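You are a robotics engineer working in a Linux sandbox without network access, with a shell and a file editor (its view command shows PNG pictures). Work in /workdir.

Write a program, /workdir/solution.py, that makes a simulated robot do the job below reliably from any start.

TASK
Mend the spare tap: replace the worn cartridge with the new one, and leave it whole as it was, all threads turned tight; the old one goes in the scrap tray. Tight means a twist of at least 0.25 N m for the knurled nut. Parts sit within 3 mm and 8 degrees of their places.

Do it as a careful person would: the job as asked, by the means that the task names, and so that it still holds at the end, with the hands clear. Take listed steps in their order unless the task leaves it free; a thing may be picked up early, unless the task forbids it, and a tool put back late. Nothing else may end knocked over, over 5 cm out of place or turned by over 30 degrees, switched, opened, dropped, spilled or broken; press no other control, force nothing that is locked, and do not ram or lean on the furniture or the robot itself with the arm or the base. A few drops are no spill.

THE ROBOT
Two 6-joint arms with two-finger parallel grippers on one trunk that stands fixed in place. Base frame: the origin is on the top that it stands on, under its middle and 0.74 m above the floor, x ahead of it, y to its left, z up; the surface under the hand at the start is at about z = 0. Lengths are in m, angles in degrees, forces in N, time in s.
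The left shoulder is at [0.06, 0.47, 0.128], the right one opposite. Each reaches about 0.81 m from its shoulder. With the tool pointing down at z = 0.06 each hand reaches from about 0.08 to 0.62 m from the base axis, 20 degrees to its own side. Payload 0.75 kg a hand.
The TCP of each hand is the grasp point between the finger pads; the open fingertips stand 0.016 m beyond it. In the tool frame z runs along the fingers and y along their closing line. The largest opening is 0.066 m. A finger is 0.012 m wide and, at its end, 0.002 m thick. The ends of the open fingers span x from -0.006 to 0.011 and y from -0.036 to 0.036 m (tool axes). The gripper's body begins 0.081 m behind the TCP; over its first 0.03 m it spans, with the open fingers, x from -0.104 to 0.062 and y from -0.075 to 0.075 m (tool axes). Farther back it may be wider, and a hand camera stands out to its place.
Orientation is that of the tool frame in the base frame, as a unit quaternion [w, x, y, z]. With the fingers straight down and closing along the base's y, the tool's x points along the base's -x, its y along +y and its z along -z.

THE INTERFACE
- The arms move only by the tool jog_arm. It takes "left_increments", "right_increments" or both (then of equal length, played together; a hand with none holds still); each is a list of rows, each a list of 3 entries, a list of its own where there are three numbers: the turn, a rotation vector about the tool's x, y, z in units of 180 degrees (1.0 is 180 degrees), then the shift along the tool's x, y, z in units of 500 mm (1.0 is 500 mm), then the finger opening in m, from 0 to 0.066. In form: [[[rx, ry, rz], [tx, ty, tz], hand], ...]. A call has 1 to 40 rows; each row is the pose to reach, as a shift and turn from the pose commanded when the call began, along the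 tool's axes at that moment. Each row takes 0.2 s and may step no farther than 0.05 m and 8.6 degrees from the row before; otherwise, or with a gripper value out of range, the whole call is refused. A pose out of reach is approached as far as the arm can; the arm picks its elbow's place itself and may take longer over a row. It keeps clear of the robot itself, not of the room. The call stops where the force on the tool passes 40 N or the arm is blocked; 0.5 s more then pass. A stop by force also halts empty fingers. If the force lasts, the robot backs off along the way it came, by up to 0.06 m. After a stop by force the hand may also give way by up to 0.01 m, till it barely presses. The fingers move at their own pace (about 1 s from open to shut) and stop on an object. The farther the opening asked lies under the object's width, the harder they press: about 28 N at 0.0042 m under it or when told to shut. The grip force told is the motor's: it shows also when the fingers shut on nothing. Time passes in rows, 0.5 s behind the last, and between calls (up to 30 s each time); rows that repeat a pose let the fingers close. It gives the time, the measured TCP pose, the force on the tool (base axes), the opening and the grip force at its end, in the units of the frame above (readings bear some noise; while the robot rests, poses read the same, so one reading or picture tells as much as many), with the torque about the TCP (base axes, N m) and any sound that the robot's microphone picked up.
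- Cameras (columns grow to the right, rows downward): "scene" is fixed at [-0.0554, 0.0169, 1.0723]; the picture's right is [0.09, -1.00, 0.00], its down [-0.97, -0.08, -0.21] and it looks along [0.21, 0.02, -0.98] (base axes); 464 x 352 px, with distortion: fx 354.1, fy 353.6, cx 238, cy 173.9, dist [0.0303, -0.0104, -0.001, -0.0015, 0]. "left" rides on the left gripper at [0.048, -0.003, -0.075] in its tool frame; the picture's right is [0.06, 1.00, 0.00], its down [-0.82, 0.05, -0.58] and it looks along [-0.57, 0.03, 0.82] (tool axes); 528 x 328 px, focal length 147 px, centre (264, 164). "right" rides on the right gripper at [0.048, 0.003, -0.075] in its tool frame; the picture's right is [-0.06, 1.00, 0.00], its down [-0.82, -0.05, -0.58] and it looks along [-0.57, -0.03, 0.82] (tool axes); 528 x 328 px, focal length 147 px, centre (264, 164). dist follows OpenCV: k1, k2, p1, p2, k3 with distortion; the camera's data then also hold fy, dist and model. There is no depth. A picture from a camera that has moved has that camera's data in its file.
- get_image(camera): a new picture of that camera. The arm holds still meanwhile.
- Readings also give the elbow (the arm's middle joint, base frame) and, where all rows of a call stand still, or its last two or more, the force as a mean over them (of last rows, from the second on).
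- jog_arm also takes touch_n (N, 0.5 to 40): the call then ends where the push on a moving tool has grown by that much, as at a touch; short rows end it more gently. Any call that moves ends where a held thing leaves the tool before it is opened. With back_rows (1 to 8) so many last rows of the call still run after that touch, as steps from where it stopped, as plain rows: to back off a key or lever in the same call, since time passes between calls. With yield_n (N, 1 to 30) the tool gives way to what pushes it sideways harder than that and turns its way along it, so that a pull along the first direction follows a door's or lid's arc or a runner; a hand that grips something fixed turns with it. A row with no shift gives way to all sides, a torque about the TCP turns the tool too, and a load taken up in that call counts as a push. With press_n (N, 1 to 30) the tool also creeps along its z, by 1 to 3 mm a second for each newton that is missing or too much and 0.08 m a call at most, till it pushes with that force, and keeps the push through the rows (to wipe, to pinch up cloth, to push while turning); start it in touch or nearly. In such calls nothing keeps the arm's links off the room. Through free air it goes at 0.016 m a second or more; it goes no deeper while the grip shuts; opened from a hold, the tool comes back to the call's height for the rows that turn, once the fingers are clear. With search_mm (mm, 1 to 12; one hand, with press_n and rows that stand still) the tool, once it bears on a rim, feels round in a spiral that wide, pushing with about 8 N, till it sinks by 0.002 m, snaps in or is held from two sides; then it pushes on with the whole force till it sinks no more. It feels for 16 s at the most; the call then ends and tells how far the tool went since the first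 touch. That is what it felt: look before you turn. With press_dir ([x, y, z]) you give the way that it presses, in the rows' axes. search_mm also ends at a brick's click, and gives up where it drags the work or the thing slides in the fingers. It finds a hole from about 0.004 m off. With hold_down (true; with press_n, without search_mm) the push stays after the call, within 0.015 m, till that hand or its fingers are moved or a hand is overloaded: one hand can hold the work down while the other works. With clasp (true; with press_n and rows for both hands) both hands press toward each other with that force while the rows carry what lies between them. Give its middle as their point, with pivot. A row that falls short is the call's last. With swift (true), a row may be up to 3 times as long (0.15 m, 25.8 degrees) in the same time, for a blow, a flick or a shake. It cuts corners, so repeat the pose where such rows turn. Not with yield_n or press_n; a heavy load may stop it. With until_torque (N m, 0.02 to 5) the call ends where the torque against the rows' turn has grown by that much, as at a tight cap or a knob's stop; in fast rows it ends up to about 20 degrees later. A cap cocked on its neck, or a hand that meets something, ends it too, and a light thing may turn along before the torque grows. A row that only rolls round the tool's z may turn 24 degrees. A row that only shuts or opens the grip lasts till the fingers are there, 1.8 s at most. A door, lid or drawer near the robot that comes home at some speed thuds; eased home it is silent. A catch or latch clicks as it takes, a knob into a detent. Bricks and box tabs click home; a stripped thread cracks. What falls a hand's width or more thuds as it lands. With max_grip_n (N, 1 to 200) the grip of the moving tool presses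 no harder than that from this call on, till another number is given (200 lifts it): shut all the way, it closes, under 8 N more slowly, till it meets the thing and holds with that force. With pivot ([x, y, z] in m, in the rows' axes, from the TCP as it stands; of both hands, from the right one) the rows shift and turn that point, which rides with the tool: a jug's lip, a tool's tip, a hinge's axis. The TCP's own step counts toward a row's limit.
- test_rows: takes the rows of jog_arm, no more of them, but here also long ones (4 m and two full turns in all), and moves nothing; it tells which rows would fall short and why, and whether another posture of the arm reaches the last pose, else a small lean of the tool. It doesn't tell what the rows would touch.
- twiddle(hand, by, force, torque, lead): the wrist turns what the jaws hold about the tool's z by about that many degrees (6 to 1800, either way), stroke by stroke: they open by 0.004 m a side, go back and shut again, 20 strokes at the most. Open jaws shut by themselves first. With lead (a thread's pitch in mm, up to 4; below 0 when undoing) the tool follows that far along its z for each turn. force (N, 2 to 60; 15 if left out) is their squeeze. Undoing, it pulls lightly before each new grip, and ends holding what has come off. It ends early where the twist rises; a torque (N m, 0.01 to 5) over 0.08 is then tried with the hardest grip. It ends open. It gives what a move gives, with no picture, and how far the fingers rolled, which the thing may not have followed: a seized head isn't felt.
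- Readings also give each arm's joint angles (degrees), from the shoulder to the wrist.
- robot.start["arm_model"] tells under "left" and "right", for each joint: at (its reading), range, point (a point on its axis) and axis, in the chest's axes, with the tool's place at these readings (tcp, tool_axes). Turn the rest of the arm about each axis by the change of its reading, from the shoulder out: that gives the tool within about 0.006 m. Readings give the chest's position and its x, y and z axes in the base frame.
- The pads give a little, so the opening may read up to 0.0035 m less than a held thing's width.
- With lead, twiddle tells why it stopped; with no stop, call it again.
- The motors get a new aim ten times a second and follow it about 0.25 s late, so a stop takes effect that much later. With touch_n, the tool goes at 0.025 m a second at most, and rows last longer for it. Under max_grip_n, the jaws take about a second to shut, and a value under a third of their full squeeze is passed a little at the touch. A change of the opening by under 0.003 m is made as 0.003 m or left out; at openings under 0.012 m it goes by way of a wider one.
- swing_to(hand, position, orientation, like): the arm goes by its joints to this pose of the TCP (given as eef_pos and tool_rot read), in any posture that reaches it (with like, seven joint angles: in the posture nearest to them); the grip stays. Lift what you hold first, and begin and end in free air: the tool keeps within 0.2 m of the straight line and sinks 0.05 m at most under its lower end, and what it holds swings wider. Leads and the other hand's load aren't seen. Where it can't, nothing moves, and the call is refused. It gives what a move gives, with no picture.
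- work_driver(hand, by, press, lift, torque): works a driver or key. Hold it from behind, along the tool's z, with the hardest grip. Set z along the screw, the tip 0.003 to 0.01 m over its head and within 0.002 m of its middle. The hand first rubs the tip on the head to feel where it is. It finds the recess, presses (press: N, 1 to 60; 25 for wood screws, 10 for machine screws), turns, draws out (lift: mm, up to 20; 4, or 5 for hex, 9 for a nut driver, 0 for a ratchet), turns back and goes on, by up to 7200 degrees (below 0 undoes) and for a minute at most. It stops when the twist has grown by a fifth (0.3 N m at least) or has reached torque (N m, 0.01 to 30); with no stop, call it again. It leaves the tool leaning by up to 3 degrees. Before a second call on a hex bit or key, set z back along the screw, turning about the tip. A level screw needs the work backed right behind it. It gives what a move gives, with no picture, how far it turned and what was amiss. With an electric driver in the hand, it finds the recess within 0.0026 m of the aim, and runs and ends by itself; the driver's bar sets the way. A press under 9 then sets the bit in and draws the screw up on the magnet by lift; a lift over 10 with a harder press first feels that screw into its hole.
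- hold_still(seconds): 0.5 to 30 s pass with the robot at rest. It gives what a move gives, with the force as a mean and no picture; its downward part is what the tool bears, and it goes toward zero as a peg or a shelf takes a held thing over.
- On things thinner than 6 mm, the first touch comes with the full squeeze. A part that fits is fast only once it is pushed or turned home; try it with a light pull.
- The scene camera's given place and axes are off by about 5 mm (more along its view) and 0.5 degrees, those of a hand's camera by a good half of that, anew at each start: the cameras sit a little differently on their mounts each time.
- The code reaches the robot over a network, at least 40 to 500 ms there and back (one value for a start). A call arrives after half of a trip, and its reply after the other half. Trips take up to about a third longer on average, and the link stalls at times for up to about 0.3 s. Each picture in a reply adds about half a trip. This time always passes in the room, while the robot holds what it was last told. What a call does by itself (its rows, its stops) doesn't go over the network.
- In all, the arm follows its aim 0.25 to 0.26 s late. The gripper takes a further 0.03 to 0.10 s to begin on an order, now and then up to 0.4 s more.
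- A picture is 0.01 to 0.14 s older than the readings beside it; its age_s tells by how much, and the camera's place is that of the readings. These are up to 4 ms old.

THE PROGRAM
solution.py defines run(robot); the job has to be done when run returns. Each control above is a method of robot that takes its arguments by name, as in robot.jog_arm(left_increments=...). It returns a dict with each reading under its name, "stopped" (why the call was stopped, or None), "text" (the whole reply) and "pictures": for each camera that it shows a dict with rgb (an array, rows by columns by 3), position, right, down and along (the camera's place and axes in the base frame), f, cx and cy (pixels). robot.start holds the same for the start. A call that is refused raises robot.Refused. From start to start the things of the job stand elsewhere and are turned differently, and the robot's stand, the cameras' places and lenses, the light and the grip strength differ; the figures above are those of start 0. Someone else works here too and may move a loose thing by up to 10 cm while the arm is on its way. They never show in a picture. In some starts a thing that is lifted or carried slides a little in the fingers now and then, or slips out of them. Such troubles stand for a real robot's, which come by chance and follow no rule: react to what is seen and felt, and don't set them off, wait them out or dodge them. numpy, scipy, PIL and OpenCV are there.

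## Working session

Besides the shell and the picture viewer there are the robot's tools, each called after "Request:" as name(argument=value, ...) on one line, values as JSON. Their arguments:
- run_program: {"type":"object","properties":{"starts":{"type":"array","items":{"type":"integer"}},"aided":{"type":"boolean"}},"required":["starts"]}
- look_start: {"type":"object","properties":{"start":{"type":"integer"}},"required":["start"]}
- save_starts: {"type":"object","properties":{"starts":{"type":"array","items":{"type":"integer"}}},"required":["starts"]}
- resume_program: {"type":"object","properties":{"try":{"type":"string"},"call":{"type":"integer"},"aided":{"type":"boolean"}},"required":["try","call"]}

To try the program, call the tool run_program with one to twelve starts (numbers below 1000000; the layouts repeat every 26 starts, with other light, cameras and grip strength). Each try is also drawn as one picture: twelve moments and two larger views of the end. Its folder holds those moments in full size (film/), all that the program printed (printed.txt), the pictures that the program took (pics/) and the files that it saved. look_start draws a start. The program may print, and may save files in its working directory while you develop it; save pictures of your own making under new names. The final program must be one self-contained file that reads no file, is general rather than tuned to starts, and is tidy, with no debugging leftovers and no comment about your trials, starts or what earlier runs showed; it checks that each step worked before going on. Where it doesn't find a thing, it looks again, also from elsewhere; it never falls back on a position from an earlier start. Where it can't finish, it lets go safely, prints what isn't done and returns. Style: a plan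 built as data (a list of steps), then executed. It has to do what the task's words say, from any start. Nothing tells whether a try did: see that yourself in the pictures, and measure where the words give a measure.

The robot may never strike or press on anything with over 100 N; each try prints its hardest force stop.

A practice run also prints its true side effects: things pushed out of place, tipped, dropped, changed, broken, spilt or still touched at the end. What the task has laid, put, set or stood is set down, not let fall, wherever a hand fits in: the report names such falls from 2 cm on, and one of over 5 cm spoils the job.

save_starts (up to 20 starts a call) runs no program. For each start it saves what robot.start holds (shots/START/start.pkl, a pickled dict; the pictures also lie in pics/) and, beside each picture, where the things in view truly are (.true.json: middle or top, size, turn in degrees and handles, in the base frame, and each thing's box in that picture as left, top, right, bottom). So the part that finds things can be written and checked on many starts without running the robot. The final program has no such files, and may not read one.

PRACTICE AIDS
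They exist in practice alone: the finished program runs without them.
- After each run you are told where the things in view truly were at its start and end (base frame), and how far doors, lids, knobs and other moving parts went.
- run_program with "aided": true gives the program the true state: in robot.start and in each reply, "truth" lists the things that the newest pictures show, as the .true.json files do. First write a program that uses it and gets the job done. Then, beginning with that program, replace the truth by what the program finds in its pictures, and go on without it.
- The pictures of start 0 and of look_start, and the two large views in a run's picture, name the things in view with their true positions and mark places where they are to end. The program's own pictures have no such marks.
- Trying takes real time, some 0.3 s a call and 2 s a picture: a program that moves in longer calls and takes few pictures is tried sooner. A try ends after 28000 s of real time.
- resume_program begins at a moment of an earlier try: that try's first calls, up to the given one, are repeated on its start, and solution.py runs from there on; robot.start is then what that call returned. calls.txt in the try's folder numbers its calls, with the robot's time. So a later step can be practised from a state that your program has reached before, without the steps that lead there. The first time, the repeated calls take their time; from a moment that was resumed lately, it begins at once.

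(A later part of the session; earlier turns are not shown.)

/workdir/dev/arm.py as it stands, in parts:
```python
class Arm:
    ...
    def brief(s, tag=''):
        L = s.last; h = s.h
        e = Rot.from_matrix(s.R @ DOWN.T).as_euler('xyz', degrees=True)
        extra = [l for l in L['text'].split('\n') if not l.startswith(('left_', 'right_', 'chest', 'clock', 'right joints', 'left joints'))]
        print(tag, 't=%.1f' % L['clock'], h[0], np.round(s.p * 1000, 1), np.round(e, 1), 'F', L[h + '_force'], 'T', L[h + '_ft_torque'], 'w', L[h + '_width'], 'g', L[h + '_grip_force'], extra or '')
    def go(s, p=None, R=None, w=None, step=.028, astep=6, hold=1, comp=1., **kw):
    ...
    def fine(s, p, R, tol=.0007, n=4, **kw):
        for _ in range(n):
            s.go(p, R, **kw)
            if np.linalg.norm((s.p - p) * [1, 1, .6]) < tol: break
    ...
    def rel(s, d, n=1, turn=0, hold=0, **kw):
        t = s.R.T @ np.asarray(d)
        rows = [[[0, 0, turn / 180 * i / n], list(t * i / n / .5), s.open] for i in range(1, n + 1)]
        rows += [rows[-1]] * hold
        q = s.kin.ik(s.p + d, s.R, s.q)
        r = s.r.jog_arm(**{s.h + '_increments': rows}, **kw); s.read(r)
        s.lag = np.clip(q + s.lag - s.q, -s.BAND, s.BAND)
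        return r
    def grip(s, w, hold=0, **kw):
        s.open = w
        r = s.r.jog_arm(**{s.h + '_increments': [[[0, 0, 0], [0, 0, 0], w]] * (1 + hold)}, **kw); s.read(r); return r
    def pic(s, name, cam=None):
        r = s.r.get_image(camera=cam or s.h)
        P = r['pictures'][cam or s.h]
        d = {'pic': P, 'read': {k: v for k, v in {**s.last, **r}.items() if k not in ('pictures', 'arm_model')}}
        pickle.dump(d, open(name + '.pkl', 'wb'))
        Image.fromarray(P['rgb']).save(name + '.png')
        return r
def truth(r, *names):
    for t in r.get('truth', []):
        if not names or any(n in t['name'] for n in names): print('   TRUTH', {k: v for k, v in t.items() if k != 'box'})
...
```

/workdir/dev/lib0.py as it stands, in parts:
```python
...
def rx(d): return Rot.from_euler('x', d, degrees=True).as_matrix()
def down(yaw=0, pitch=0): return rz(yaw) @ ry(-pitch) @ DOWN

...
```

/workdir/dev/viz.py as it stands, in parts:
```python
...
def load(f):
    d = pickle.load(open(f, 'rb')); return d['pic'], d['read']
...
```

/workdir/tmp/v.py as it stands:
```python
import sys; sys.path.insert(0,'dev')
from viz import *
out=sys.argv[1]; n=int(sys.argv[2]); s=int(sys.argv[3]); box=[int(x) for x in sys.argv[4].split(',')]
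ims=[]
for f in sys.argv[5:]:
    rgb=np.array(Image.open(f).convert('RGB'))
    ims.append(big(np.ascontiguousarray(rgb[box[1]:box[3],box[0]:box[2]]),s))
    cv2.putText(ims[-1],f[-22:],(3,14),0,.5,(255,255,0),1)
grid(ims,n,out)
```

View /workdir/tmp/a.png

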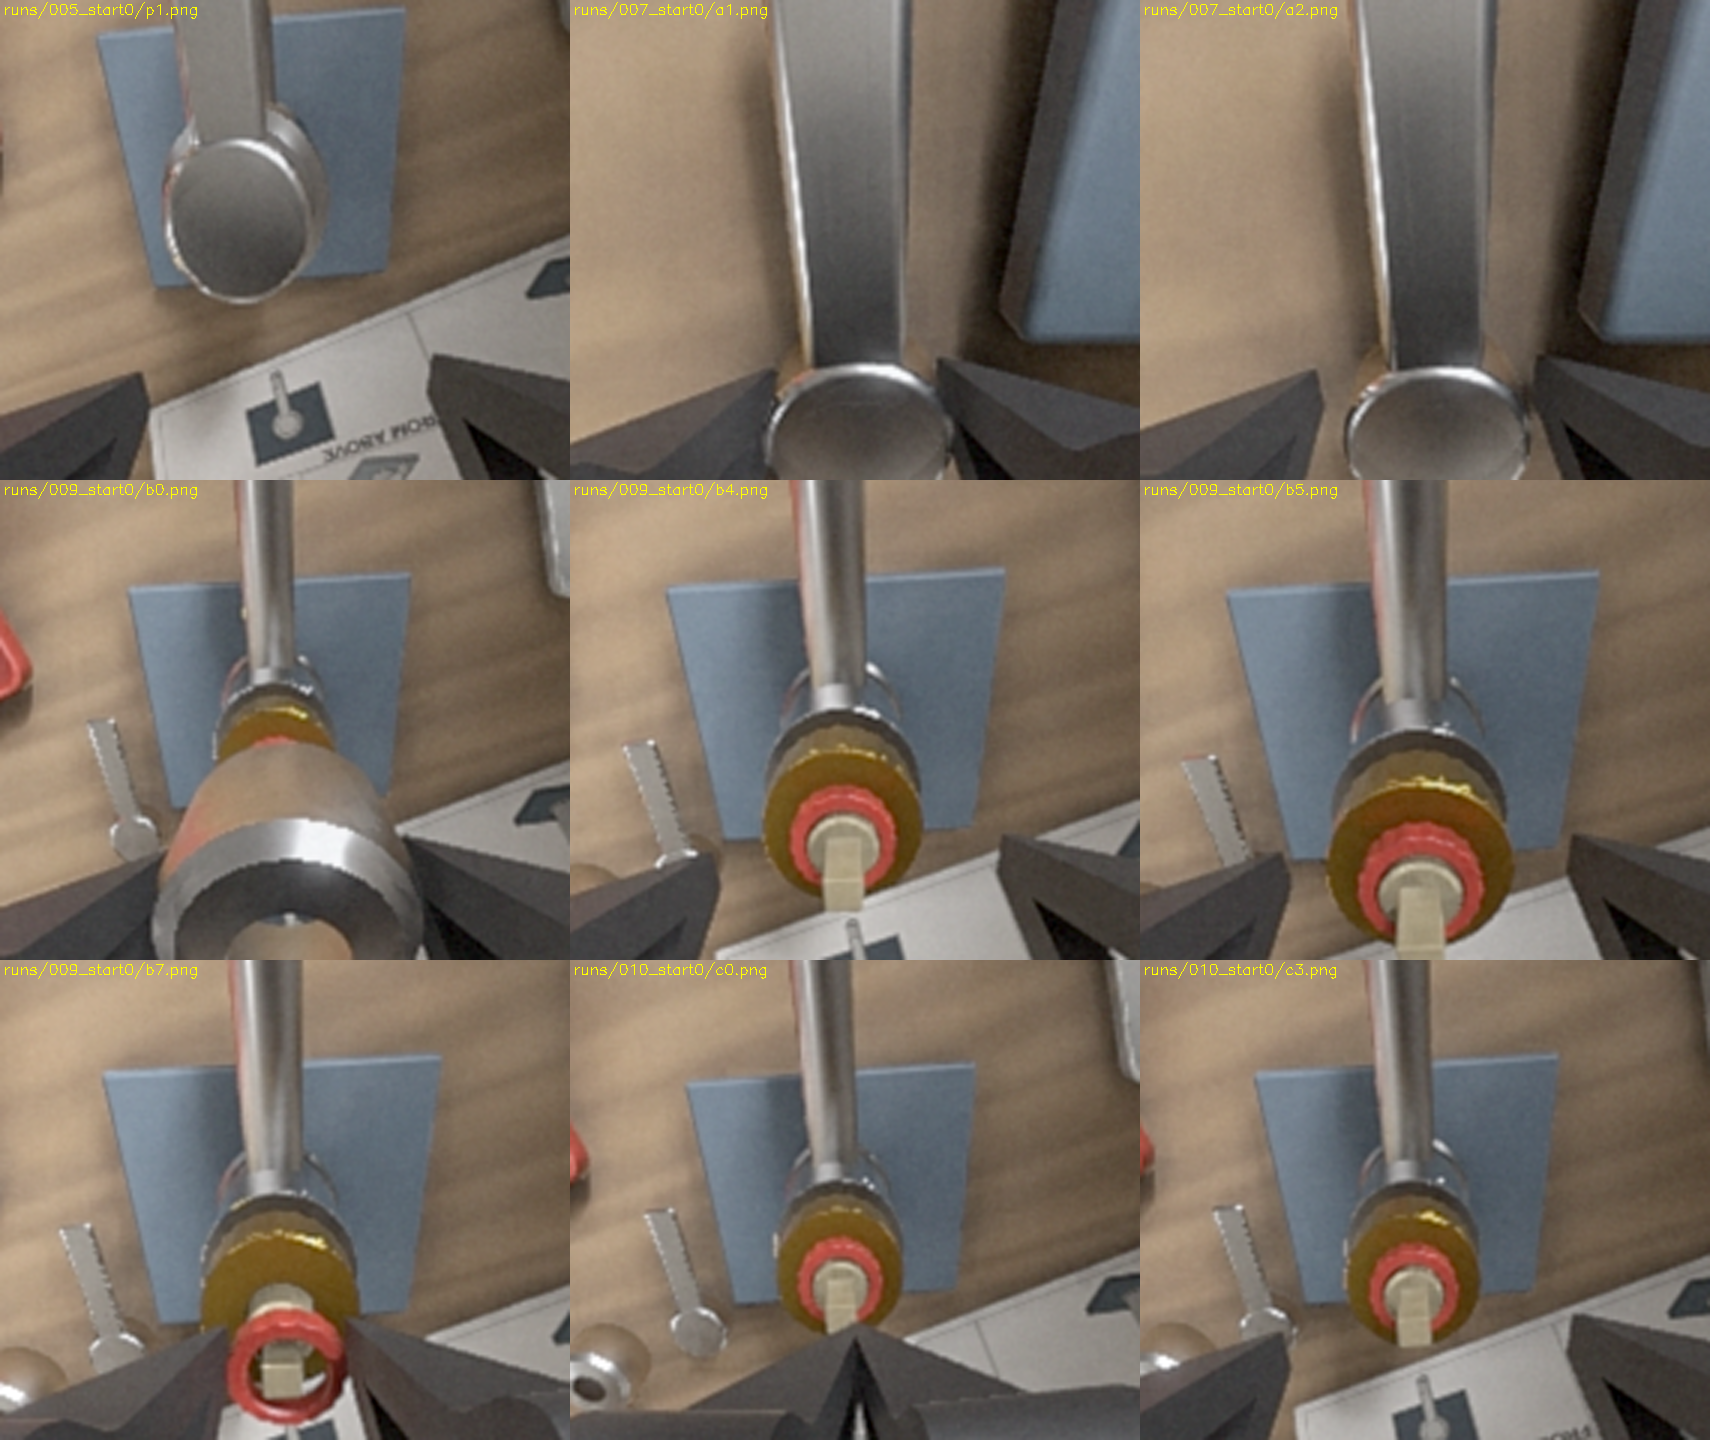

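```bash
cd /workdir && cat dev/e6.py dev/e7.py; cat runs/010_start0/printed.txt | cut -c1-260; tail -22 runs/010_start0/calls.txt; python - <<'E'
import pickle
d=pickle.load(open('shots/0/start.pkl','rb'))
print(d['text'][:3000]); print(d['arm_model']['right'])
E
```

```text
def run(robot):
    a = Arm(robot, 'right', MODEL0); a.open = 0.
    ax = np.array([0.2505, -0.0445, 0])
    R = down(-16)
    spot = np.array([.235, -.29, 0])
    a.go(ax + [0, 0, .22], R, step=.008); a.brief(); r = a.pic('c0'); truth(r, 'ring', 'nut')
    a.go(spot + [0, 0, .22], R); a.go(spot + [0, 0, .04], R); a.brief()
    a.go(spot + [0, 0, .005], R, step=.005, touch_n=5); a.brief('touch')
    a.grip(.05); r = a.pic('c1'); truth(r, 'ring')
    a.go(spot + [0, 0, .06], R, w=.066); r = a.pic('c2'); truth(r, 'ring')
    a.go(spot + [0, 0, .22], R)
    a.go(ax + [0, 0, .21], R); r = a.pic('c3')
    a.fine(ax + [0, 0, .18], R); r = a.pic('c4')
    a.go(ax + [0, 0, .143], R); a.brief(); r = a.pic('c5')
    r = robot.twiddle(hand='right', by=-360, force=40, lead=-1.5); a.read(r); print(r['text'])
    r = a.pic('c6'); truth(r, 'tap', 'nut', 'worn')
def run(robot):
    T = {t['name']: t for t in robot.start['truth'] if 'centre' in t}
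    ax = np.array(T['dome cover']['centre']) * [1, 1, 0]; yaw = T['spare tap']['yaw'] + 90
    h = 'right' if ax[1] < 0 else 'left'
    a = Arm(robot, h)
    if h == 'left':
        o = Arm(robot, 'right'); o.go([.28, -.35, .32], comp=0)
    cp = ax + [0, 0, .225]; cR = down(yaw)
    a.go(cp + [0, 0, .02], cR, comp=0)
    q = Rot.from_matrix(cR).as_quat()
    print(robot.test_rows(**{h + '_increments': [[[0, 0, 0], [0, 0, -1.], .066]]})['text'])
    a.read(robot.swing_to(hand=h, position=list(cp), orientation=[q[3], q[0], q[1], q[2]])); a.brief('swing')
    log = []
    def cmd(ps, tag, pic=False, Rs=None):
        nonlocal cp, cR
        Rs = Rs or [cR] * len(ps)
        rows = [[list(Rot.from_matrix(cR.T @ R).as_rotvec() / math.pi), list(cR.T @ (p - cp) / .5), .066] for p, R in zip(ps, Rs)]
        a.read(robot.jog_arm(**{h + '_increments': rows})); cp = ps[-1]; cR = Rs[-1]
        log.append((tag, cp, cR, a.p, a.R, a.q, a.kin.ik(cp, cR, a.q), a.F, a.last['clock']))
        if pic: a.pic('s%03d' % (len(log) - 1))
    c0 = cp.copy(); R0 = cR
    rng = np.random.default_rng(1)
    for d in [-1] * 4 + [1] * 6 + [-1] * 6 + [1] * 4:
        cmd([cp + [0, 0, .004 * d]], 'z'); cmd([cp] * 3, 'hold', len(log) % 8 == 1)
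    for k in range(16):
        p = c0 + rng.normal(size=3) * (.003 if k % 2 else .006)
        cmd([p], 'rand'); cmd([cp] * 3, 'hold', k % 2 == 0)
    q0 = a.kin.ik(c0, R0, a.q)
    for k in range(6):
        q1 = a.kin.ik(c0 + rng.normal(size=3) * .003, R0, q0)
        ps = []; Rs = []
        for i, amp in enumerate([1.6, 1.6, -1.35, -1.35, 1.15, 1.15, -1., -1., .8, .8, 0, 0]):
            p, R, _ = a.kin.fk(q1 + amp * Arm.BAND * [1, 1, -1, 1, 1, 1]); ps.append(p); Rs.append(R)
        cmd(ps, 'dither', True, Rs)
    pickle.dump(log, open('log.pkl', 'wb'))
 t=120.0 r [250.4 -42.7 228.4] [  1.2  -0.2 -15.8] F [0.8, -0.4, -2.5] T [0.07, -0.04, 0.01] w 0.0 g 19.7 ['stopped in row 5 (right hand): the held thing left the tool; the commanded pose is now the measured one']
   TRUTH {'name': 'limiter ring', 'centre': [0.255, -0.044, 0.152], 'size': [0.028, 0.028, 0.008], 'yaw': -107.0, 'tilt': 0, 'foot_top_z': [0.148, 0.156]}
   TRUTH {'name': 'knurled nut', 'centre': [0.256, -0.044, 0.135], 'size': [0.046, 0.046, 0.025], 'yaw': -106.0, 'tilt': 0, 'foot_top_z': [0.123, 0.148]}
 t=125.9 r [ 232.2 -291.5   35.1] [ -0.7   0.2 -15.9] F [-0.4, -0.2, 1.2] T [-0.03, 0.02, -0.01] w 0.0 g 19.9 
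touch t=128.1 r [ 230.6 -292.7   16.8] [ -0.9   0.8 -15.6] F [1.5, 1.6, 2.8] T [0.05, -0.03, 0.02] w 0.0 g 19.6 ["stopped in row 6 (right hand): the force on the tool changed by as much as was asked; the commanded pose now lies on the row's line, as far along 
 t=142.9 r [250.  -44.8 143.1] [ -0.3   0.2 -16.1] F [1.0, 0.6, 2.0] T [-0.09, 0.0, 0.04] w 0.066 g 0.1 ['stops so far: 1, the hardest at 47 N']
clock: 189.3
left_eef_pos: [0.3008, 0.4707, 0.3244]
left_tool_rot: [-0.008, 0.0, 1.0, 0.0]
left_force: [0.2, 0.7, -0.2]
left_mean force: [0.05, -0.11, 0.18]
left_ft_torque: [0.0, -0.01, -0.04]
left_width: 0.066
left_grip_force: 0.0
left_joint angles: [-0.2, -19.0, 0.0, 90.9, 0.0, 109.1, -0.2]
left_elbow: [0.0189, 0.47, 0.4311]
right_eef_pos: [0.2527, -0.0464, 0.1399]
right_tool_rot: [0.014, 0.987, -0.16, 0.0]
right_force: [-0.4, -0.8, -0.8]
right_mean force: [-0.22, -0.31, -0.65]
right_ft_torque: [0.08, -0.06, -0.01]
right_width: 0.0658
right_grip_force: 0.0
right_joint angles: [65.7, 23.3, 0.0, 74.5, -0.4, 83.8, -95.9]
right_elbow: [0.131, -0.3117, 0.3799]
chest position: [0.0001, 0.0, 0.128]
chest axes: [[1.0, 0.0, 0.0], [0.0, 1.0, 0.0], [0.0, 0.0, 1.0]]
stops so far: 1, the hardest at 47 N
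fingers rolled: -360.0
strokes: 4
   TRUTH {'name': 'spare tap', 'centre': [0.228, -0.036, 0.067], 'size': [0.15, 0.179, 0.133], 'yaw': -106.0, 'tilt': 0, 'foot_top_z': [0.0, 0.133]}
   TRUTH {'name': 'knurled nut', 'centre': [0.256, -0.044, 0.137], 'size': [0.046, 0.046, 0.025], 'yaw': -107.0, 'tilt': 0, 'foot_top_z': [0.124, 0.149]}
   TRUTH {'name': 'worn cartridge', 'centre': [0.255, -0.043, 0.144], 'size': [0.03, 0.032, 0.074], 'yaw': -105.0, 'tilt': 0, 'foot_top_z': [0.107, 0.181]}
85 114.9 s jog_arm
86 116.5 s jog_arm
87 118.2 s jog_arm
88 120.0 s jog_arm
89 120.3 s get_image
90 123.5 s jog_arm
91 125.9 s jog_arm
92 128.1 s jog_arm
93 129.6 s jog_arm
94 130.0 s get_image
95 131.7 s jog_arm
96 132.1 s get_image
97 134.6 s jog_arm
98 137.5 s jog_arm
99 137.9 s get_image
100 139.6 s jog_arm
101 140.9 s jog_arm
102 141.2 s get_image
103 142.9 s jog_arm
104 143.3 s get_image
105 189.3 s twiddle
106 189.7 s get_image
clock: 0.0
left_eef_pos: [0.3007, 0.4707, 0.3247]
left_tool_rot: [-0.006, 0.0, 1.0, -0.001]
left_force: [-0.6, -1.0, 0.2]
left_ft_torque: [0.03, 0.01, -0.01]
left_width: 0.066
left_grip_force: 0.2
left_joint angles: [-0.2, -19.1, 0.0, 90.9, 0.1, 108.9, -0.2]
left_elbow: [0.0181, 0.4698, 0.4309]
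right_eef_pos: [0.2926, -0.1979, 0.3157]
right_tool_rot: [-0.005, -0.003, 1.0, -0.005]
right_force: [0.2, 0.2, 0.0]
right_ft_torque: [0.0, 0.04, 0.01]
right_width: 0.066
right_grip_force: 0.1
right_joint angles: [49.4, 2.9, 0.0, 69.4, 0.1, 108.5, 49.1]
right_elbow: [0.109, -0.413, 0.4251]
chest position: [0.0001, 0.0, 0.128]
chest axes: [[1.0, 0.0004, 0.0], [-0.0004, 1.0, 0.0], [0.0, 0.0, 1.0]]
{'at': [49.43, 2.93, 0.0, 69.41, 0.08, 108.51, 49.11], 'range': [[-175.0, 175.0], [-104.0, 70.0], [0.0, 0.0], [2.0, 178.0], [-175.0, 175.0], [-105.0, 126.0], [-175.0, 175.0]], 'point': [[0.06, -0.47, -0.048], [0.06, -0.47, 0.0], [0.06, -0.47, 0.0], [0.1087, -0.4132, 0.2966], [0.2326, -0.2684, 0.3572], [0.2946, -0.196, 0.3876], [0.2934, -0.1971, 0.2828]], 'axis': [[0.0, 0.0, 1.0], [-0.7596, 0.6503, 0.0], [0.0, 0.0, 0.0], [-0.7596, 0.6503, 0.0], [0.6197, 0.7239, 0.3032], [-0.7599, 0.65, 0.0014], [-0.0108, -0.0105, -0.9999]], 'slides': [False, False, False, False, False, False, False], 'tcp': [0.2925, -0.1981, 0.1878], 'tool_axes': [[-0.9999, -0.0052, 0.0101], [-0.0053, 0.9999, -0.0105], [-0.01, -0.0105, -0.9999]]}
```

```bash
cd /workdir && cat > dev/e9.py <<'E'
def run(robot):
    a = Arm(robot, 'right')
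    tilt = rx(0)
    ax = np.array([0.2515, -0.0445, 0])
    R = down(-16)
    a.go(ax + [0, 0, .169], R, comp=0); a.fine(ax + [0, 0, .166], R, comp=0); a.brief()
    a.grip(0, max_grip_n=15); a.brief('grip'); r = a.pic('e0'); truth(r, 'ring')
    for k in range(4):
        a.rel([0, 0, .012], n=2); a.brief('lift'); r = a.pic('e1_%d' % k); truth(r, 'ring', 'tap')
    spot = np.array([.235, -.33, 0])
    a.go(spot + [0, 0, .22], R, comp=0); a.go(spot + [0, 0, .04], R, comp=0); a.brief()
    a.go(spot + [0, 0, .005], R, step=.005, touch_n=4, comp=0); a.brief('touch'); r = a.pic('e2'); truth(r, 'ring')
    a.rel([0, 0, .002]); a.brief()
    a.grip(.04); r = a.pic('e3'); truth(r, 'ring')
    a.go(spot + [0, 0, .06], R, w=.04, comp=0); r = a.pic('e4'); truth(r, 'ring')
    a.go(spot + [0, 0, .22], R, w=.066, comp=0)
    a.go(ax + [0, 0, .21], R, comp=0)
    a.fine(ax + [0, 0, .18], R, comp=0)
    a.go(ax + [0, 0, .146], R, comp=0); a.fine(ax + [0, 0, .144], R, comp=0); a.brief()
    a.rel([0, 0, 0], n=5, turn=100); a.brief(); print(a.last['right_joint angles'])
    for k in range(8):
        a.grip(0, max_grip_n=200); a.brief('grip')
        a.rel([0, 0, .00125], n=36, turn=-300); a.brief('turn'); print(a.last['right_joint angles'])
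        r = a.pic('e5_%d' % k); truth(r, 'nut', 'tap')
        a.grip(.06); a.brief('open')
        a.rel([0, 0, 0], n=13, turn=300); a.brief('back')
E
cat dev/lib0.py dev/kin.py dev/arm.py dev/e9.py > solution.py
```

```text
(no output)
```

Request:
resume_program(try="010_start0", call=103, aided=true)

```text
start 0: the program ran to its end; ended at 308 s after 71 calls; force stops 1, the hardest at 47 N; side effects: none; picture: runs/013_start0/film.png
truly, at the start (base frame, m): spare tap middle [0.225, -0.034, 0.067], turned -106.0 degrees; new cartridge middle [0.124, 0.138, 0.041], turned -79.0 degrees; mixer handle middle [0.224, -0.034, 0.177], turned -106.0 degrees; dome cover middle [0.254, -0.043, 0.139], turned -106.0 degrees; scrap tray top [0.131, -0.227, 0.004], turned -89.0 degrees; scrap tray middle [0.131, -0.227, 0.013], turned -89.0 degrees; leaflet middle [0.457, 0.027, 0.133], turned -86.0 degrees; parts tray middle [0.157, 0.206, 0.006], turned -79.0 degrees
truly, at the end (base frame, m): spare tap middle [0.227, -0.036, 0.067], turned -106.0 degrees; new cartridge middle [0.124, 0.138, 0.041], turned -79.0 degrees; limiter ring middle [0.239, -0.33, 0.004], turned -106.0 degrees; mixer handle middle [0.272, -0.157, 0.012], turned -104.0 degrees; knurled nut middle [0.256, -0.044, 0.141], turned 109.0 degrees; dome cover middle [0.304, -0.245, 0.024], turned -104.0 degrees; worn cartridge middle [0.254, -0.043, 0.144], turned -105.0 degrees; scrap tray top [0.131, -0.227, 0.004], turned -89.0 degrees; leaflet middle [0.457, 0.027, 0.133], turned -86.0 degrees; scrap tray middle [0.131, -0.227, 0.013], turned -89.0 degrees; parts tray middle [0.157, 0.206, 0.006], turned -79.0 degrees
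 0.067], 'size': [0.15, 0.179, 0.133], 'yaw': -106.0, 'tilt': 0, 'foot_top_z': [0.0, 0.133]}
   TRUTH {'name': 'knurled nut', 'centre': [0.255, -0.044, 0.143], 'size': [0.046, 0.046, 0.025], 'yaw': -126.0, 'tilt': 2, 'foot_top_z': [0.129, 0.156]}
open t=274.0 r [253.5 -46.9 144.5] [   0.7   -0.8 -170.5] F [-0.7, -0.4, -0.8] T [0.05, -0.07, 0.0] w 0.0595 g 0.2 ['stops so far: 1, the hardest at 47 N']
back t=277.4 r [252.3 -45.8 144.5] [  -0.4   -0.8 -109.5] F [0.4, -1.3, -1.0] T [0.08, -0.1, -0.02] w 0.0595 g 0.0 ['stops so far: 1, the hardest at 47 N']
grip t=279.4 r [254.1 -47.3 144.7] [  -0.4   -1.  -110.1] F [-1.0, -2.8, -0.5] T [0.1, -0.04, 0.01] w 0.046 g 28.0 ['stops so far: 1, the hardest at 47 N']
turn t=287.4 r [255.2 -47.6 145.4] [   0.6   -0.9 -170.7] F [1.0, -0.4, -1.6] T [0.1, -0.04, 0.0] w 0.0458 g 27.3 ['stops so far: 1, the hardest at 47 N']
[65.1, 22.7, 0.0, 74.3, 0.3, 83.9, -124.3]
   TRUTH {'name': 'spare tap', 'centre': [0.227, -0.036, 0.067], 'size': [0.15, 0.179, 0.133], 'yaw': -106.0, 'tilt': 0, 'foot_top_z': [0.0, 0.133]}
   TRUTH {'name': 'knurled nut', 'centre': [0.255, -0.044, 0.143], 'size': [0.046, 0.046, 0.025], 'yaw': 171.0, 'tilt': 3, 'foot_top_z': [0.129, 0.156]}
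open t=289.3 r [252.8 -46.1 145.6] [   0.6   -0.9 -170.2] F [-0.3, 2.5, 1.3] T [-0.04, 0.04, 0.0] w 0.0598 g 0.1 ['stops so far: 1, the hardest at 47 N']
back t=292.8 r [252.3 -46.2 145.6] [  -0.5   -0.9 -109.8] F [0.4, 1.3, -0.1] T [-0.07, 0.07, 0.01] w 0.0598 g 0.0 ['stops so far: 1, the hardest at 47 N']
grip t=294.6 r [254.6 -47.  145.8] [  -0.3   -0.8 -110.2] F [1.6, 1.1, 2.2] T [-0.16, -0.04, -0.02] w 0.0465 g 27.7 ['stops so far: 1, the hardest at 47 N']
turn t=302.6 r [254.5 -47.4 147.1] [   0.6   -0.9 -170.8] F [0.1, -1.8, 0.6] T [-0.02, -0.01, -0.01] w 0.0463 g 28.0 ['stops so far: 1, the hardest at 47 N']
[65.1, 22.7, 0.0, 74.0, 0.3, 84.2, -124.2]
   TRUTH {'name': 'spare tap', 'centre': [0.227, -0.036, 0.067], 'size': [0.15, 0.179, 0.133], 'yaw': -106.0, 'tilt': 0, 'foot_top_z': [0.0, 0.133]}
   TRUTH {'name': 'knurled nut', 'centre': [0.255, -0.044, 0.143], 'size': [0.046, 0.046, 0.025], 'yaw': 110.0, 'tilt': 3, 'foot_top_z': [0.129, 0.157]}
open t=304.5 r [252.1 -46.7 147.2] [   0.7   -0.9 -170.4] F [-2.1, -3.8, -1.4] T [0.06, -0.07, -0.01] w 0.0603 g 0.1 ['stops so far: 1, the hardest at 47 N']
back t=307.9 r [251.9 -45.6 147.2] [  -0.5   -0.7 -109.4] F [-0.4, -1.2, -0.9] T [0.07, -0.04, -0.03] w 0.0603 g 0.1 ['stops so far: 1, the hardest at 47 N']
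```

```bash
cd /workdir && sed "s/\['stops so far[^]]*\]//" runs/013_start0/printed.txt | cut -c1-200; python tmp/v.py tmp/a.png 4 2 150,10,380,230 runs/013_start0/e0.png runs/013_start0/e1_*.png runs/013_start0/e[234].png runs/013_start0/e5_[0357].png
```

```text
 t=149.2 r [252.7 -44.4 166.1] [  0.2   0.  -16.3] F [2.7, 6.3, 1.4] T [0.02, 0.02, 0.0] w 0.066 g 0.1 
grip t=151.8 r [252.2 -46.2 166.2] [ -0.2  -0.  -16.3] F [1.0, 2.3, -0.2] T [-0.05, 0.03, -0.02] w 0.0273 g 14.4 
   TRUTH {'name': 'limiter ring', 'centre': [0.256, -0.043, 0.152], 'size': [0.028, 0.028, 0.008], 'yaw': -108.0, 'tilt': 0, 'foot_top_z': [0.148, 0.156]}
lift t=153.7 r [251.5 -46.9 174.3] [ -0.4   0.1 -16.3] F [-0.6, 0.2, -1.7] T [0.07, -0.07, 0.0] w 0.0273 g 13.5 
   TRUTH {'name': 'spare tap', 'centre': [0.227, -0.036, 0.067], 'size': [0.15, 0.179, 0.133], 'yaw': -106.0, 'tilt': 0, 'foot_top_z': [0.0, 0.133]}
   TRUTH {'name': 'limiter ring', 'centre': [0.255, -0.044, 0.16], 'size': [0.028, 0.028, 0.008], 'yaw': -109.0, 'tilt': 0, 'foot_top_z': [0.156, 0.164]}
lift t=155.6 r [251.6 -47.1 186.4] [ -0.5   0.2 -16.3] F [0.5, -0.1, -2.8] T [0.07, -0.07, -0.01] w 0.0273 g 13.9 
   TRUTH {'name': 'spare tap', 'centre': [0.227, -0.036, 0.067], 'size': [0.15, 0.179, 0.133], 'yaw': -106.0, 'tilt': 0, 'foot_top_z': [0.0, 0.133]}
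   TRUTH {'name': 'limiter ring', 'centre': [0.255, -0.044, 0.172], 'size': [0.028, 0.028, 0.008], 'yaw': -109.0, 'tilt': 0, 'foot_top_z': [0.168, 0.176]}
lift t=157.4 r [251.4 -47.5 198.7] [ -0.4   0.1 -16.3] F [-0.9, -0.1, -2.3] T [0.05, -0.05, -0.03] w 0.0273 g 13.5 
   TRUTH {'name': 'spare tap', 'centre': [0.227, -0.036, 0.067], 'size': [0.15, 0.179, 0.133], 'yaw': -106.0, 'tilt': 0, 'foot_top_z': [0.0, 0.133]}
   TRUTH {'name': 'limiter ring', 'centre': [0.255, -0.045, 0.185], 'size': [0.028, 0.028, 0.008], 'yaw': -109.0, 'tilt': 0, 'foot_top_z': [0.181, 0.189]}
lift t=159.2 r [251.3 -47.6 213.3] [ -0.1   0.1 -16.3] F [-0.6, -1.7, -2.2] T [0.08, -0.09, 0.01] w 0.0273 g 13.7 
   TRUTH {'name': 'spare tap', 'centre': [0.227, -0.036, 0.067], 'size': [0.15, 0.179, 0.133], 'yaw': -106.0, 'tilt': 0, 'foot_top_z': [0.0, 0.133]}
   TRUTH {'name': 'limiter ring', 'centre': [0.255, -0.045, 0.199], 'size': [0.028, 0.028, 0.008], 'yaw': -109.0, 'tilt': 0, 'foot_top_z': [0.195, 0.203]}
 t=165.4 r [ 237.2 -330.    45.4] [  0.6  -0.1 -15.8] F [0.6, 0.3, 1.2] T [-0.03, 0.04, 0.0] w 0.0273 g 14.1 
touch t=167.9 r [ 235.8 -330.1   17. ] [ -0.2   0.1 -15.9] F [0.2, 0.5, 1.8] T [0.07, -0.14, 0.01] w 0.0273 g 13.8 
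   TRUTH {'name': 'limiter ring', 'centre': [0.24, -0.329, 0.004], 'size': [0.028, 0.028, 0.008], 'yaw': -106.0, 'tilt': 1, 'foot_top_z': [0.0, 0.008]}
 t=169.5 r [ 234.6 -330.9   17.7] [ -0.6   0.3 -15.9] F [1.7, 0.8, -1.8] T [0.05, -0.06, -0.01] w 0.0273 g 13.5 
   TRUTH {'name': 'limiter ring', 'centre': [0.239, -0.33, 0.004], 'size': [0.028, 0.028, 0.008], 'yaw': -106.0, 'tilt': 0, 'foot_top_z': [0.0, 0.008]}
   TRUTH {'name': 'limiter ring', 'centre': [0.239, -0.33, 0.004], 'size': [0.028, 0.028, 0.008], 'yaw': -106.0, 'tilt': 0, 'foot_top_z': [0.0, 0.008]}
 t=184.1 r [251.4 -44.9 143.6] [  0.    0.  -16.1] F [0.7, 0.2, 1.7] T [-0.09, 0.02, 0.02] w 0.066 g 0.1 
 t=186.0 r [251.7 -45.1 141.8] [  -0.2   -0.3 -109.4] F [-0.9, -1.2, 0.3] T [0.03, 0.0, 0.0] w 0.066 g 0.0 ['right hand out of reach, approached as far as the arm can: row 5 (row 5: joint 6 at its end
[65.6, 22.4, 0.0, 75.4, 0.2, 82.3, 175.0]
grip t=188.0 r [254.7 -46.7 141.3] [  -0.2   -0.3 -110.2] F [-0.1, -2.3, 0.0] T [0.11, -0.06, 0.01] w 0.046 g 27.7 
turn t=196.0 r [255.7 -47.3 140.8] [   0.3   -0.4 -171.2] F [0.5, -0.6, 1.7] T [0.38, 0.08, -0.07] w 0.0458 g 26.8 
[65.1, 22.6, 0.0, 75.3, 0.2, 82.5, -123.8]
   TRUTH {'name': 'spare tap', 'centre': [0.227, -0.036, 0.067], 'size': [0.15, 0.179, 0.133], 'yaw': -106.0, 'tilt': 0, 'foot_top_z': [0.0, 0.133]}
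   TRUTH {'name': 'knurled nut', 'centre': [0.256, -0.044, 0.137], 'size': [0.046, 0.046, 0.025], 'yaw': -170.0, 'tilt': 0, 'foot_top_z': [0.124, 0.149]}
open t=197.8 r [253.4 -46.5 140.7] [   0.3   -0.4 -170.4] F [0.3, 1.1, 1.3] T [-0.1, 0.01, 0.01] w 0.0595 g 0.0 
back t=201.3 r [252.9 -46.3 140.6] [  -0.3   -0.5 -109.4] F [0.7, 1.1, 1.2] T [-0.11, 0.0, 0.02] w 0.0595 g 0.1 
grip t=203.0 r [254.9 -46.5 140.1] [  -0.3   -0.4 -110.2] F [1.0, 0.4, 0.1] T [0.3, 0.36, 0.06] w 0.0463 g 28.0 
turn t=211.0 r [256.7 -47.1 140.7] [   0.2   -0.4 -171.2] F [2.3, 1.9, -2.9] T [0.26, -0.09, -0.06] w 0.0458 g 26.6 
[65.0, 22.7, 0.0, 75.3, 0.2, 82.4, -123.9]
   TRUTH {'name': 'spare tap', 'centre': [0.227, -0.036, 0.067], 'size': [0.15, 0.179, 0.133], 'yaw': -106.0, 'tilt': 0, 'foot_top_z': [0.0, 0.133]}
   TRUTH {'name': 'knurled nut', 'centre': [0.256, -0.044, 0.138], 'size': [0.046, 0.046, 0.025], 'yaw': 124.0, 'tilt': 0, 'foot_top_z': [0.125, 0.15]}
open t=212.8 r [251.5 -46.8 140.6] [   0.7   -0.8 -170. ] F [-0.2, -1.8, -0.4] T [0.04, -0.07, 0.01] w 0.0595 g 0.0 
back t=216.3 r [251.7 -45.7 140.9] [  -0.4   -0.7 -109.4] F [-1.4, -1.8, -1.3] T [-0.02, -0.03, 0.0] w 0.0595 g 0.1 
grip t=218.0 r [255.  -47.2 141. ] [  -0.3   -0.6 -109.9] F [0.1, -2.4, 0.4] T [0.05, -0.08, 0.02] w 0.0463 g 28.1 
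turn t=226.0 r [255.8 -47.1 141.7] [   0.4   -0.4 -170.9] F [0.7, 0.5, -0.5] T [0.37, 0.0, -0.07] w 0.0458 g 26.2 
[65.1, 22.7, 0.0, 75.0, 0.0, 82.8, -124.0]
   TRUTH {'name': 'spare tap', 'centre': [0.227, -0.036, 0.067], 'size': [0.15, 0.179, 0.133], 'yaw': -106.0, 'tilt': 0, 'foot_top_z': [0.0, 0.133]}
   TRUTH {'name': 'knurled nut', 'centre': [0.256, -0.044, 0.139], 'size': [0.046, 0.046, 0.025], 'yaw': 58.0, 'tilt': 0, 'foot_top_z': [0.127, 0.152]}
open t=227.8 r [254.1 -46.3 141.7] [   0.4   -0.4 -170.2] F [-0.1, 0.2, -0.1] T [0.0, -0.02, 0.02] w 0.0598 g 0.1 
back t=231.3 r [252.3 -45.8 141.7] [  -0.4   -0.7 -109.4] F [-0.4, -0.6, -0.2] T [0.07, 0.03, 0.02] w 0.0598 g 0.0 
grip t=233.2 r [254.8 -47.1 141.6] [  -0.4   -0.7 -109.9] F [-0.3, -1.6, 0.9] T [0.11, -0.06, 0.02] w 0.0463 g 28.1 
turn t=241.4 r [255.1 -47.3 142.9] [   0.6   -0.6 -171.1] F [-0.8, -3.8, -2.7] T [0.46, -0.06, -0.03] w 0.0463 g 27.9 
[65.2, 22.7, 0.0, 74.8, 0.1, 83.3, -123.8]
   TRUTH {'name': 'spare tap', 'centre': [0.227, -0.036, 0.067], 'size': [0.15, 0.179, 0.133], 'yaw': -106.0, 'tilt': 0, 'foot_top_z': [0.0, 0.133]}
   TRUTH {'name': 'knurled nut', 'centre': [0.256, -0.044, 0.14], 'size': [0.046, 0.046, 0.025], 'yaw': -5.0, 'tilt': 0, 'foot_top_z': [0.128, 0.153]}
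open t=243.3 r [253.5 -46.4 143. ] [   0.6   -0.6 -170.1] F [0.3, -0.8, -0.3] T [0.09, -0.08, 0.01] w 0.0603 g 0.1 
back t=246.7 r [252.5 -46.6 143. ] [  -0.3   -0.9 -109.8] F [0.1, 0.0, 0.3] T [-0.02, 0.06, 0.01] w 0.0603 g 0.1 
grip t=248.7 r [254.8 -47.6 142.8] [  -0.3   -1.  -110.1] F [-1.3, -4.7, -0.2] T [0.11, -0.09, 0.03] w 0.0463 g 28.0 
turn t=256.7 r [255.1 -47.5 143.4] [   0.6   -0.7 -170.7] F [0.7, -1.8, -0.2] T [0.11, -0.03, -0.06] w 0.0463 g 27.6 
[65.1, 22.8, 0.0, 74.6, 0.2, 83.5, -124.1]
   TRUTH {'name': 'spare tap', 'centre': [0.227, -0.036, 0.067], 'size': [0.15, 0.179, 0.133], 'yaw': -106.0, 'tilt': 0, 'foot_top_z': [0.0, 0.133]}
   TRUTH {'name': 'knurled nut', 'centre': [0.256, -0.043, 0.142], 'size': [0.046, 0.046, 0.025], 'yaw': -65.0, 'tilt': 2, 'foot_top_z': [0.128, 0.155]}
open t=258.7 r [253.3 -47.2 143.6] [   0.7   -0.9 -170.5] F [-1.2, -2.3, -1.3] T [0.06, -0.1, -0.02] w 0.0603 g 0.0 
back t=262.1 r [252.  -45.6 143.6] [  -0.4   -0.7 -109.5] F [1.6, 1.9, 0.7] T [-0.02, -0.05, 0.02] w 0.0603 g 0.2 
grip t=264.1 r [254.8 -46.7 143.5] [  -0.3   -0.8 -110.1] F [0.6, 1.2, 1.0] T [0.04, -0.05, -0.01] w 0.0458 g 27.8 
turn t=272.1 r [255.4 -47.8 144.4] [   0.6   -0.7 -170.7] F [0.4, -0.5, -3.7] T [0.12, 0.0, -0.02] w 0.0455 g 28.0 
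[65.1, 22.7, 0.0, 74.5, 0.3, 83.7, -124.3]
   TRUTH {'name': 'spare tap', 'centre': [0.227, -0.036, 0.067], 'size': [0.15, 0.179, 0.133], 'yaw': -106.0, 'tilt': 0, 'foot_top_z': [0.0, 0.133]}
   TRUTH {'name': 'knurled nut', 'centre': [0.255, -0.044, 0.143], 'size': [0.046, 0.046, 0.025], 'yaw': -126.0, 'tilt': 2, 'foot_top_z': [0.129, 0.156]}
open t=274.0 r [253.5 -46.9 144.5] [   0.7   -0.8 -170.5] F [-0.7, -0.4, -0.8] T [0.05, -0.07, 0.0] w 0.0595 g 0.2 
back t=277.4 r [252.3 -45.8 144.5] [  -0.4   -0.8 -109.5] F [0.4, -1.3, -1.0] T [0.08, -0.1, -0.02] w 0.0595 g 0.0 
grip t=279.4 r [254.1 -47.3 144.7] [  -0.4   -1.  -110.1] F [-1.0, -2.8, -0.5] T [0.1, -0.04, 0.01] w 0.046 g 28.0 
turn t=287.4 r [255.2 -47.6 145.4] [   0.6   -0.9 -170.7] F [1.0, -0.4, -1.6] T [0.1, -0.04, 0.0] w 0.0458 g 27.3 
[65.1, 22.7, 0.0, 74.3, 0.3, 83.9, -124.3]
   TRUTH {'name': 'spare tap', 'centre': [0.227, -0.036, 0.067], 'size': [0.15, 0.179, 0.133], 'yaw': -106.0, 'tilt': 0, 'foot_top_z': [0.0, 0.133]}
   TRUTH {'name': 'knurled nut', 'centre': [0.255, -0.044, 0.143], 'size': [0.046, 0.046, 0.025], 'yaw': 171.0, 'tilt': 3, 'foot_top_z': [0.129, 0.156]}
open t=289.3 r [252.8 -46.1 145.6] [   0.6   -0.9 -170.2] F [-0.3, 2.5, 1.3] T [-0.04, 0.04, 0.0] w 0.0598 g 0.1 
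back t=292.8 r [252.3 -46.2 145.6] [  -0.5   -0.9 -109.8] F [0.4, 1.3, -0.1] T [-0.07, 0.07, 0.01] w 0.0598 g 0.0 
grip t=294.6 r [254.6 -47.  145.8] [  -0.3   -0.8 -110.2] F [1.6, 1.1, 2.2] T [-0.16, -0.04, -0.02] w 0.0465 g 27.7 
turn t=302.6 r [254.5 -47.4 147.1] [   0.6   -0.9 -170.8] F [0.1, -1.8, 0.6] T [-0.02, -0.01, -0.01] w 0.0463 g 28.0 
[65.1, 22.7, 0.0, 74.0, 0.3, 84.2, -124.2]
   TRUTH {'name': 'spare tap', 'centre': [0.227, -0.036, 0.067], 'size': [0.15, 0.179, 0.133], 'yaw': -106.0, 'tilt': 0, 'foot_top_z': [0.0, 0.133]}
   TRUTH {'name': 'knurled nut', 'centre': [0.255, -0.044, 0.143], 'size': [0.046, 0.046, 0.025], 'yaw': 110.0, 'tilt': 3, 'foot_top_z': [0.129, 0.157]}
open t=304.5 r [252.1 -46.7 147.2] [   0.7   -0.9 -170.4] F [-2.1, -3.8, -1.4] T [0.06, -0.07, -0.01] w 0.0603 g 0.1 
back t=307.9 r [251.9 -45.6 147.2] [  -0.5   -0.7 -109.4] F [-0.4, -1.2, -0.9] T [0.07, -0.04, -0.03] w 0.0603 g 0.1 
```

View /workdir/tmp/a.png

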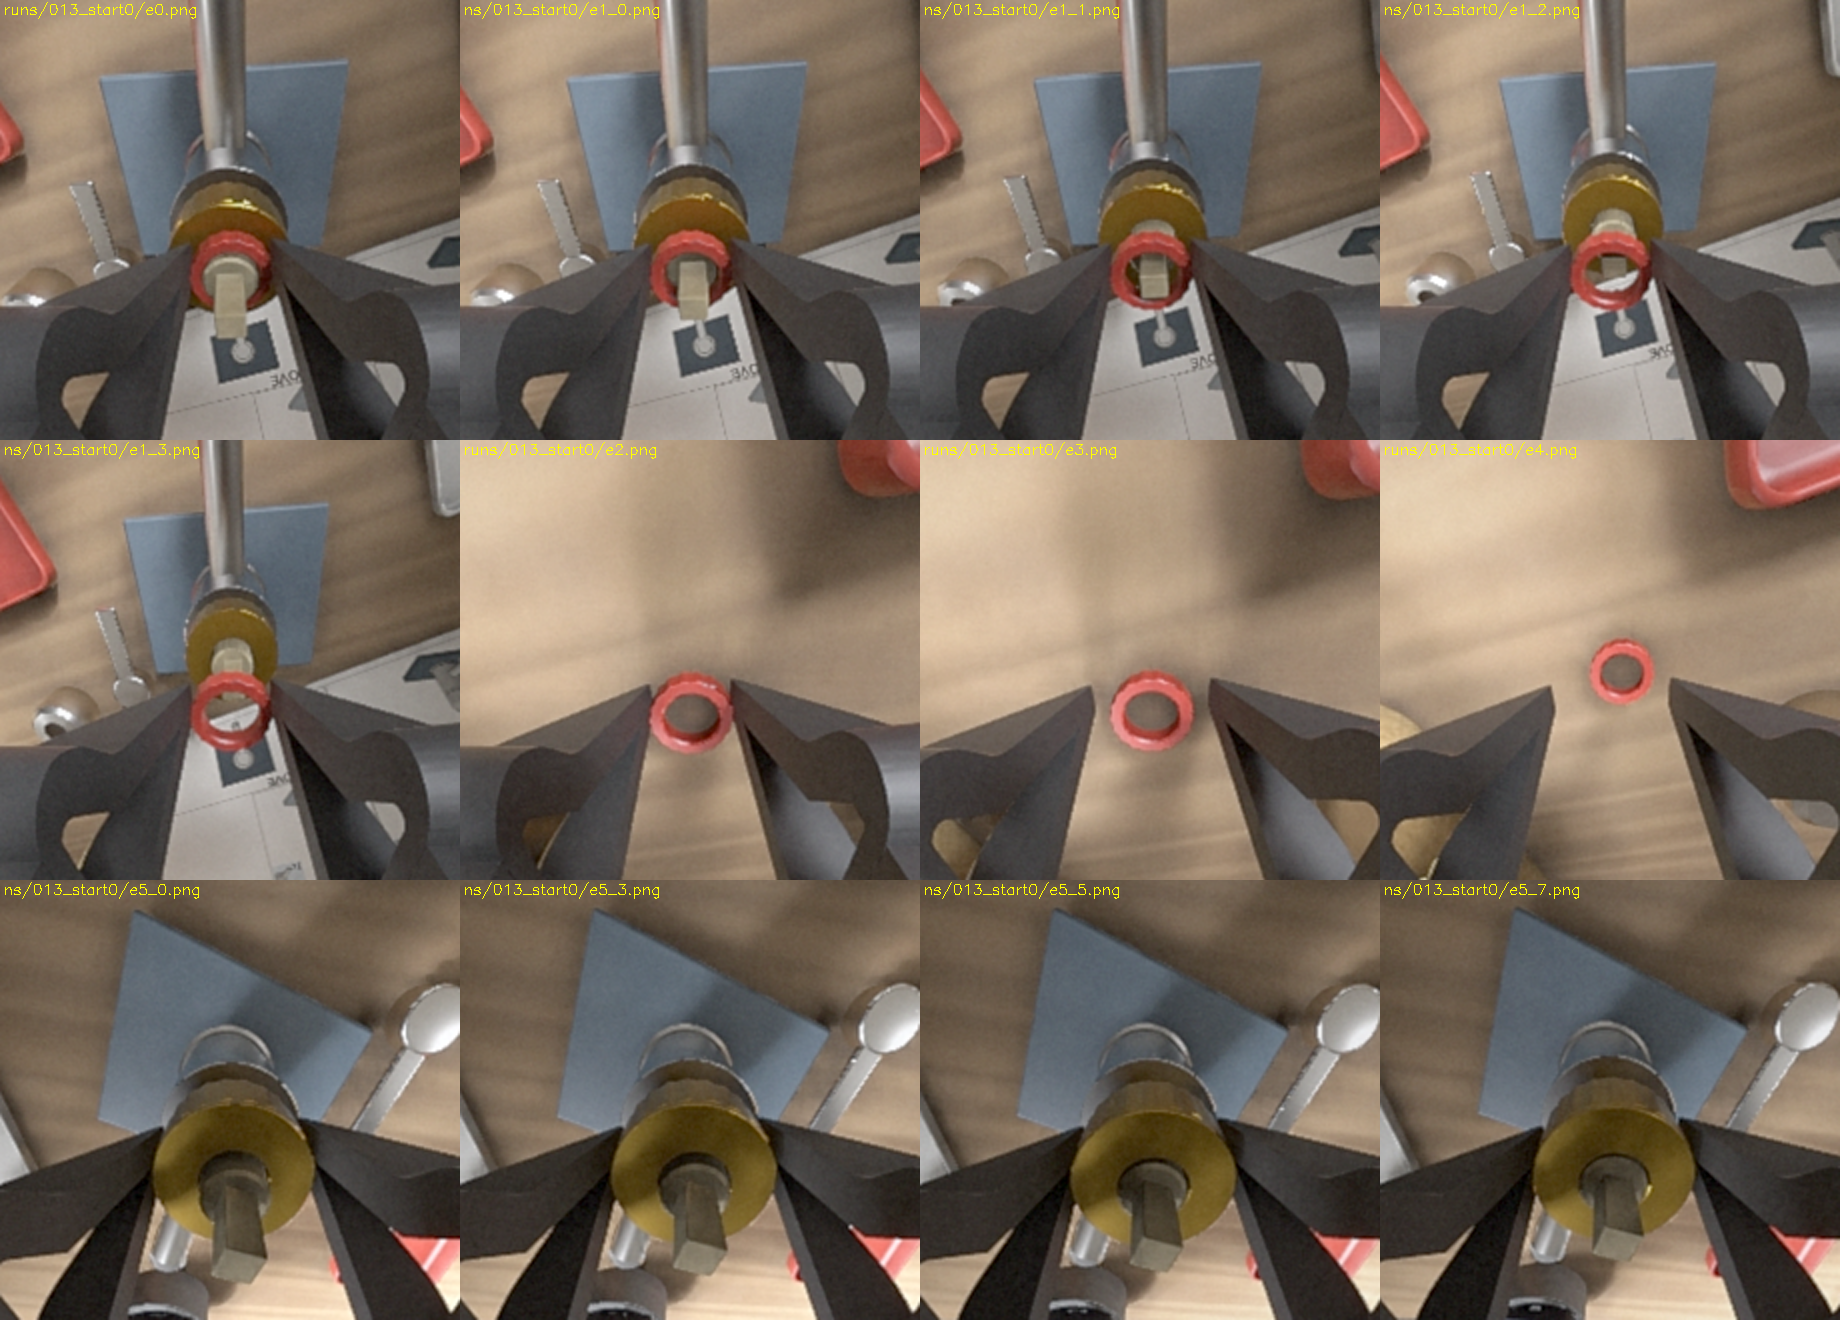

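```bash
cd /workdir && tail -3 runs/013_start0/calls.txt; cat > dev/e10.py <<'E'
def run(robot):
    a = Arm(robot, 'right')
    ax = np.array([0.2535, -0.0465, 0])
    R = down(-16)
    a.rel([0, 0, 0], n=5, turn=-93); a.brief()
    a.grip(0, max_grip_n=200); a.brief('grip'); r = a.pic('f0'); truth(r, 'nut')
    for k in range(3):
        a.rel([0, 0, .022], n=4); a.brief('lift'); r = a.pic('f1_%d' % k); truth(r, 'ring', 'tap', 'nut', 'worn')
    spot = np.array([.315, -.32, 0])
    a.go(spot + [0, 0, .22], R, comp=0); a.go(spot + [0, 0, .04], R, comp=0); a.brief()
    a.go(spot + [0, 0, .005], R, step=.005, touch_n=4, comp=0); a.brief('touch'); r = a.pic('f2'); truth(r, 'nut')
    a.rel([0, 0, .002]); a.brief()
    a.grip(.06); r = a.pic('f3'); truth(r, 'nut')
    a.go(spot + [0, 0, .07], R, w=.066, comp=0); r = a.pic('f4'); truth(r, 'nut')
    a.go(spot + [0, 0, .22], R, w=.066, comp=0)
    a.go(ax + [0, 0, .21], R, comp=0); r = a.pic('f5'); truth(r)
    a.fine(ax + [0, 0, .185], R, comp=0); r = a.pic('f6')
    a.fine(ax + [0, 0, .165], R, comp=0); r = a.pic('f7')
    a.go(ax + [0, 0, .165], down(74), comp=0); r = a.pic('f8')
    a.go(ax + [0, 0, .21], down(74), comp=0)
    a.go(ax + [-.01, -.02, .16], down(74, 40), comp=0); r = a.pic('f9')
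    a.go(ax + [0, 0, .21], down(74), comp=0)
    a.go(ax + [0, 0, .21], R, comp=0)
E
cat dev/lib0.py dev/kin.py dev/arm.py dev/e10.py > solution.py; sed -i 's/^    a.go(ax + \[-.01, -.02, .16\].*$//' solution.py
```

```text
172 302.9 s get_image
173 304.5 s jog_arm
174 307.9 s jog_arm
```

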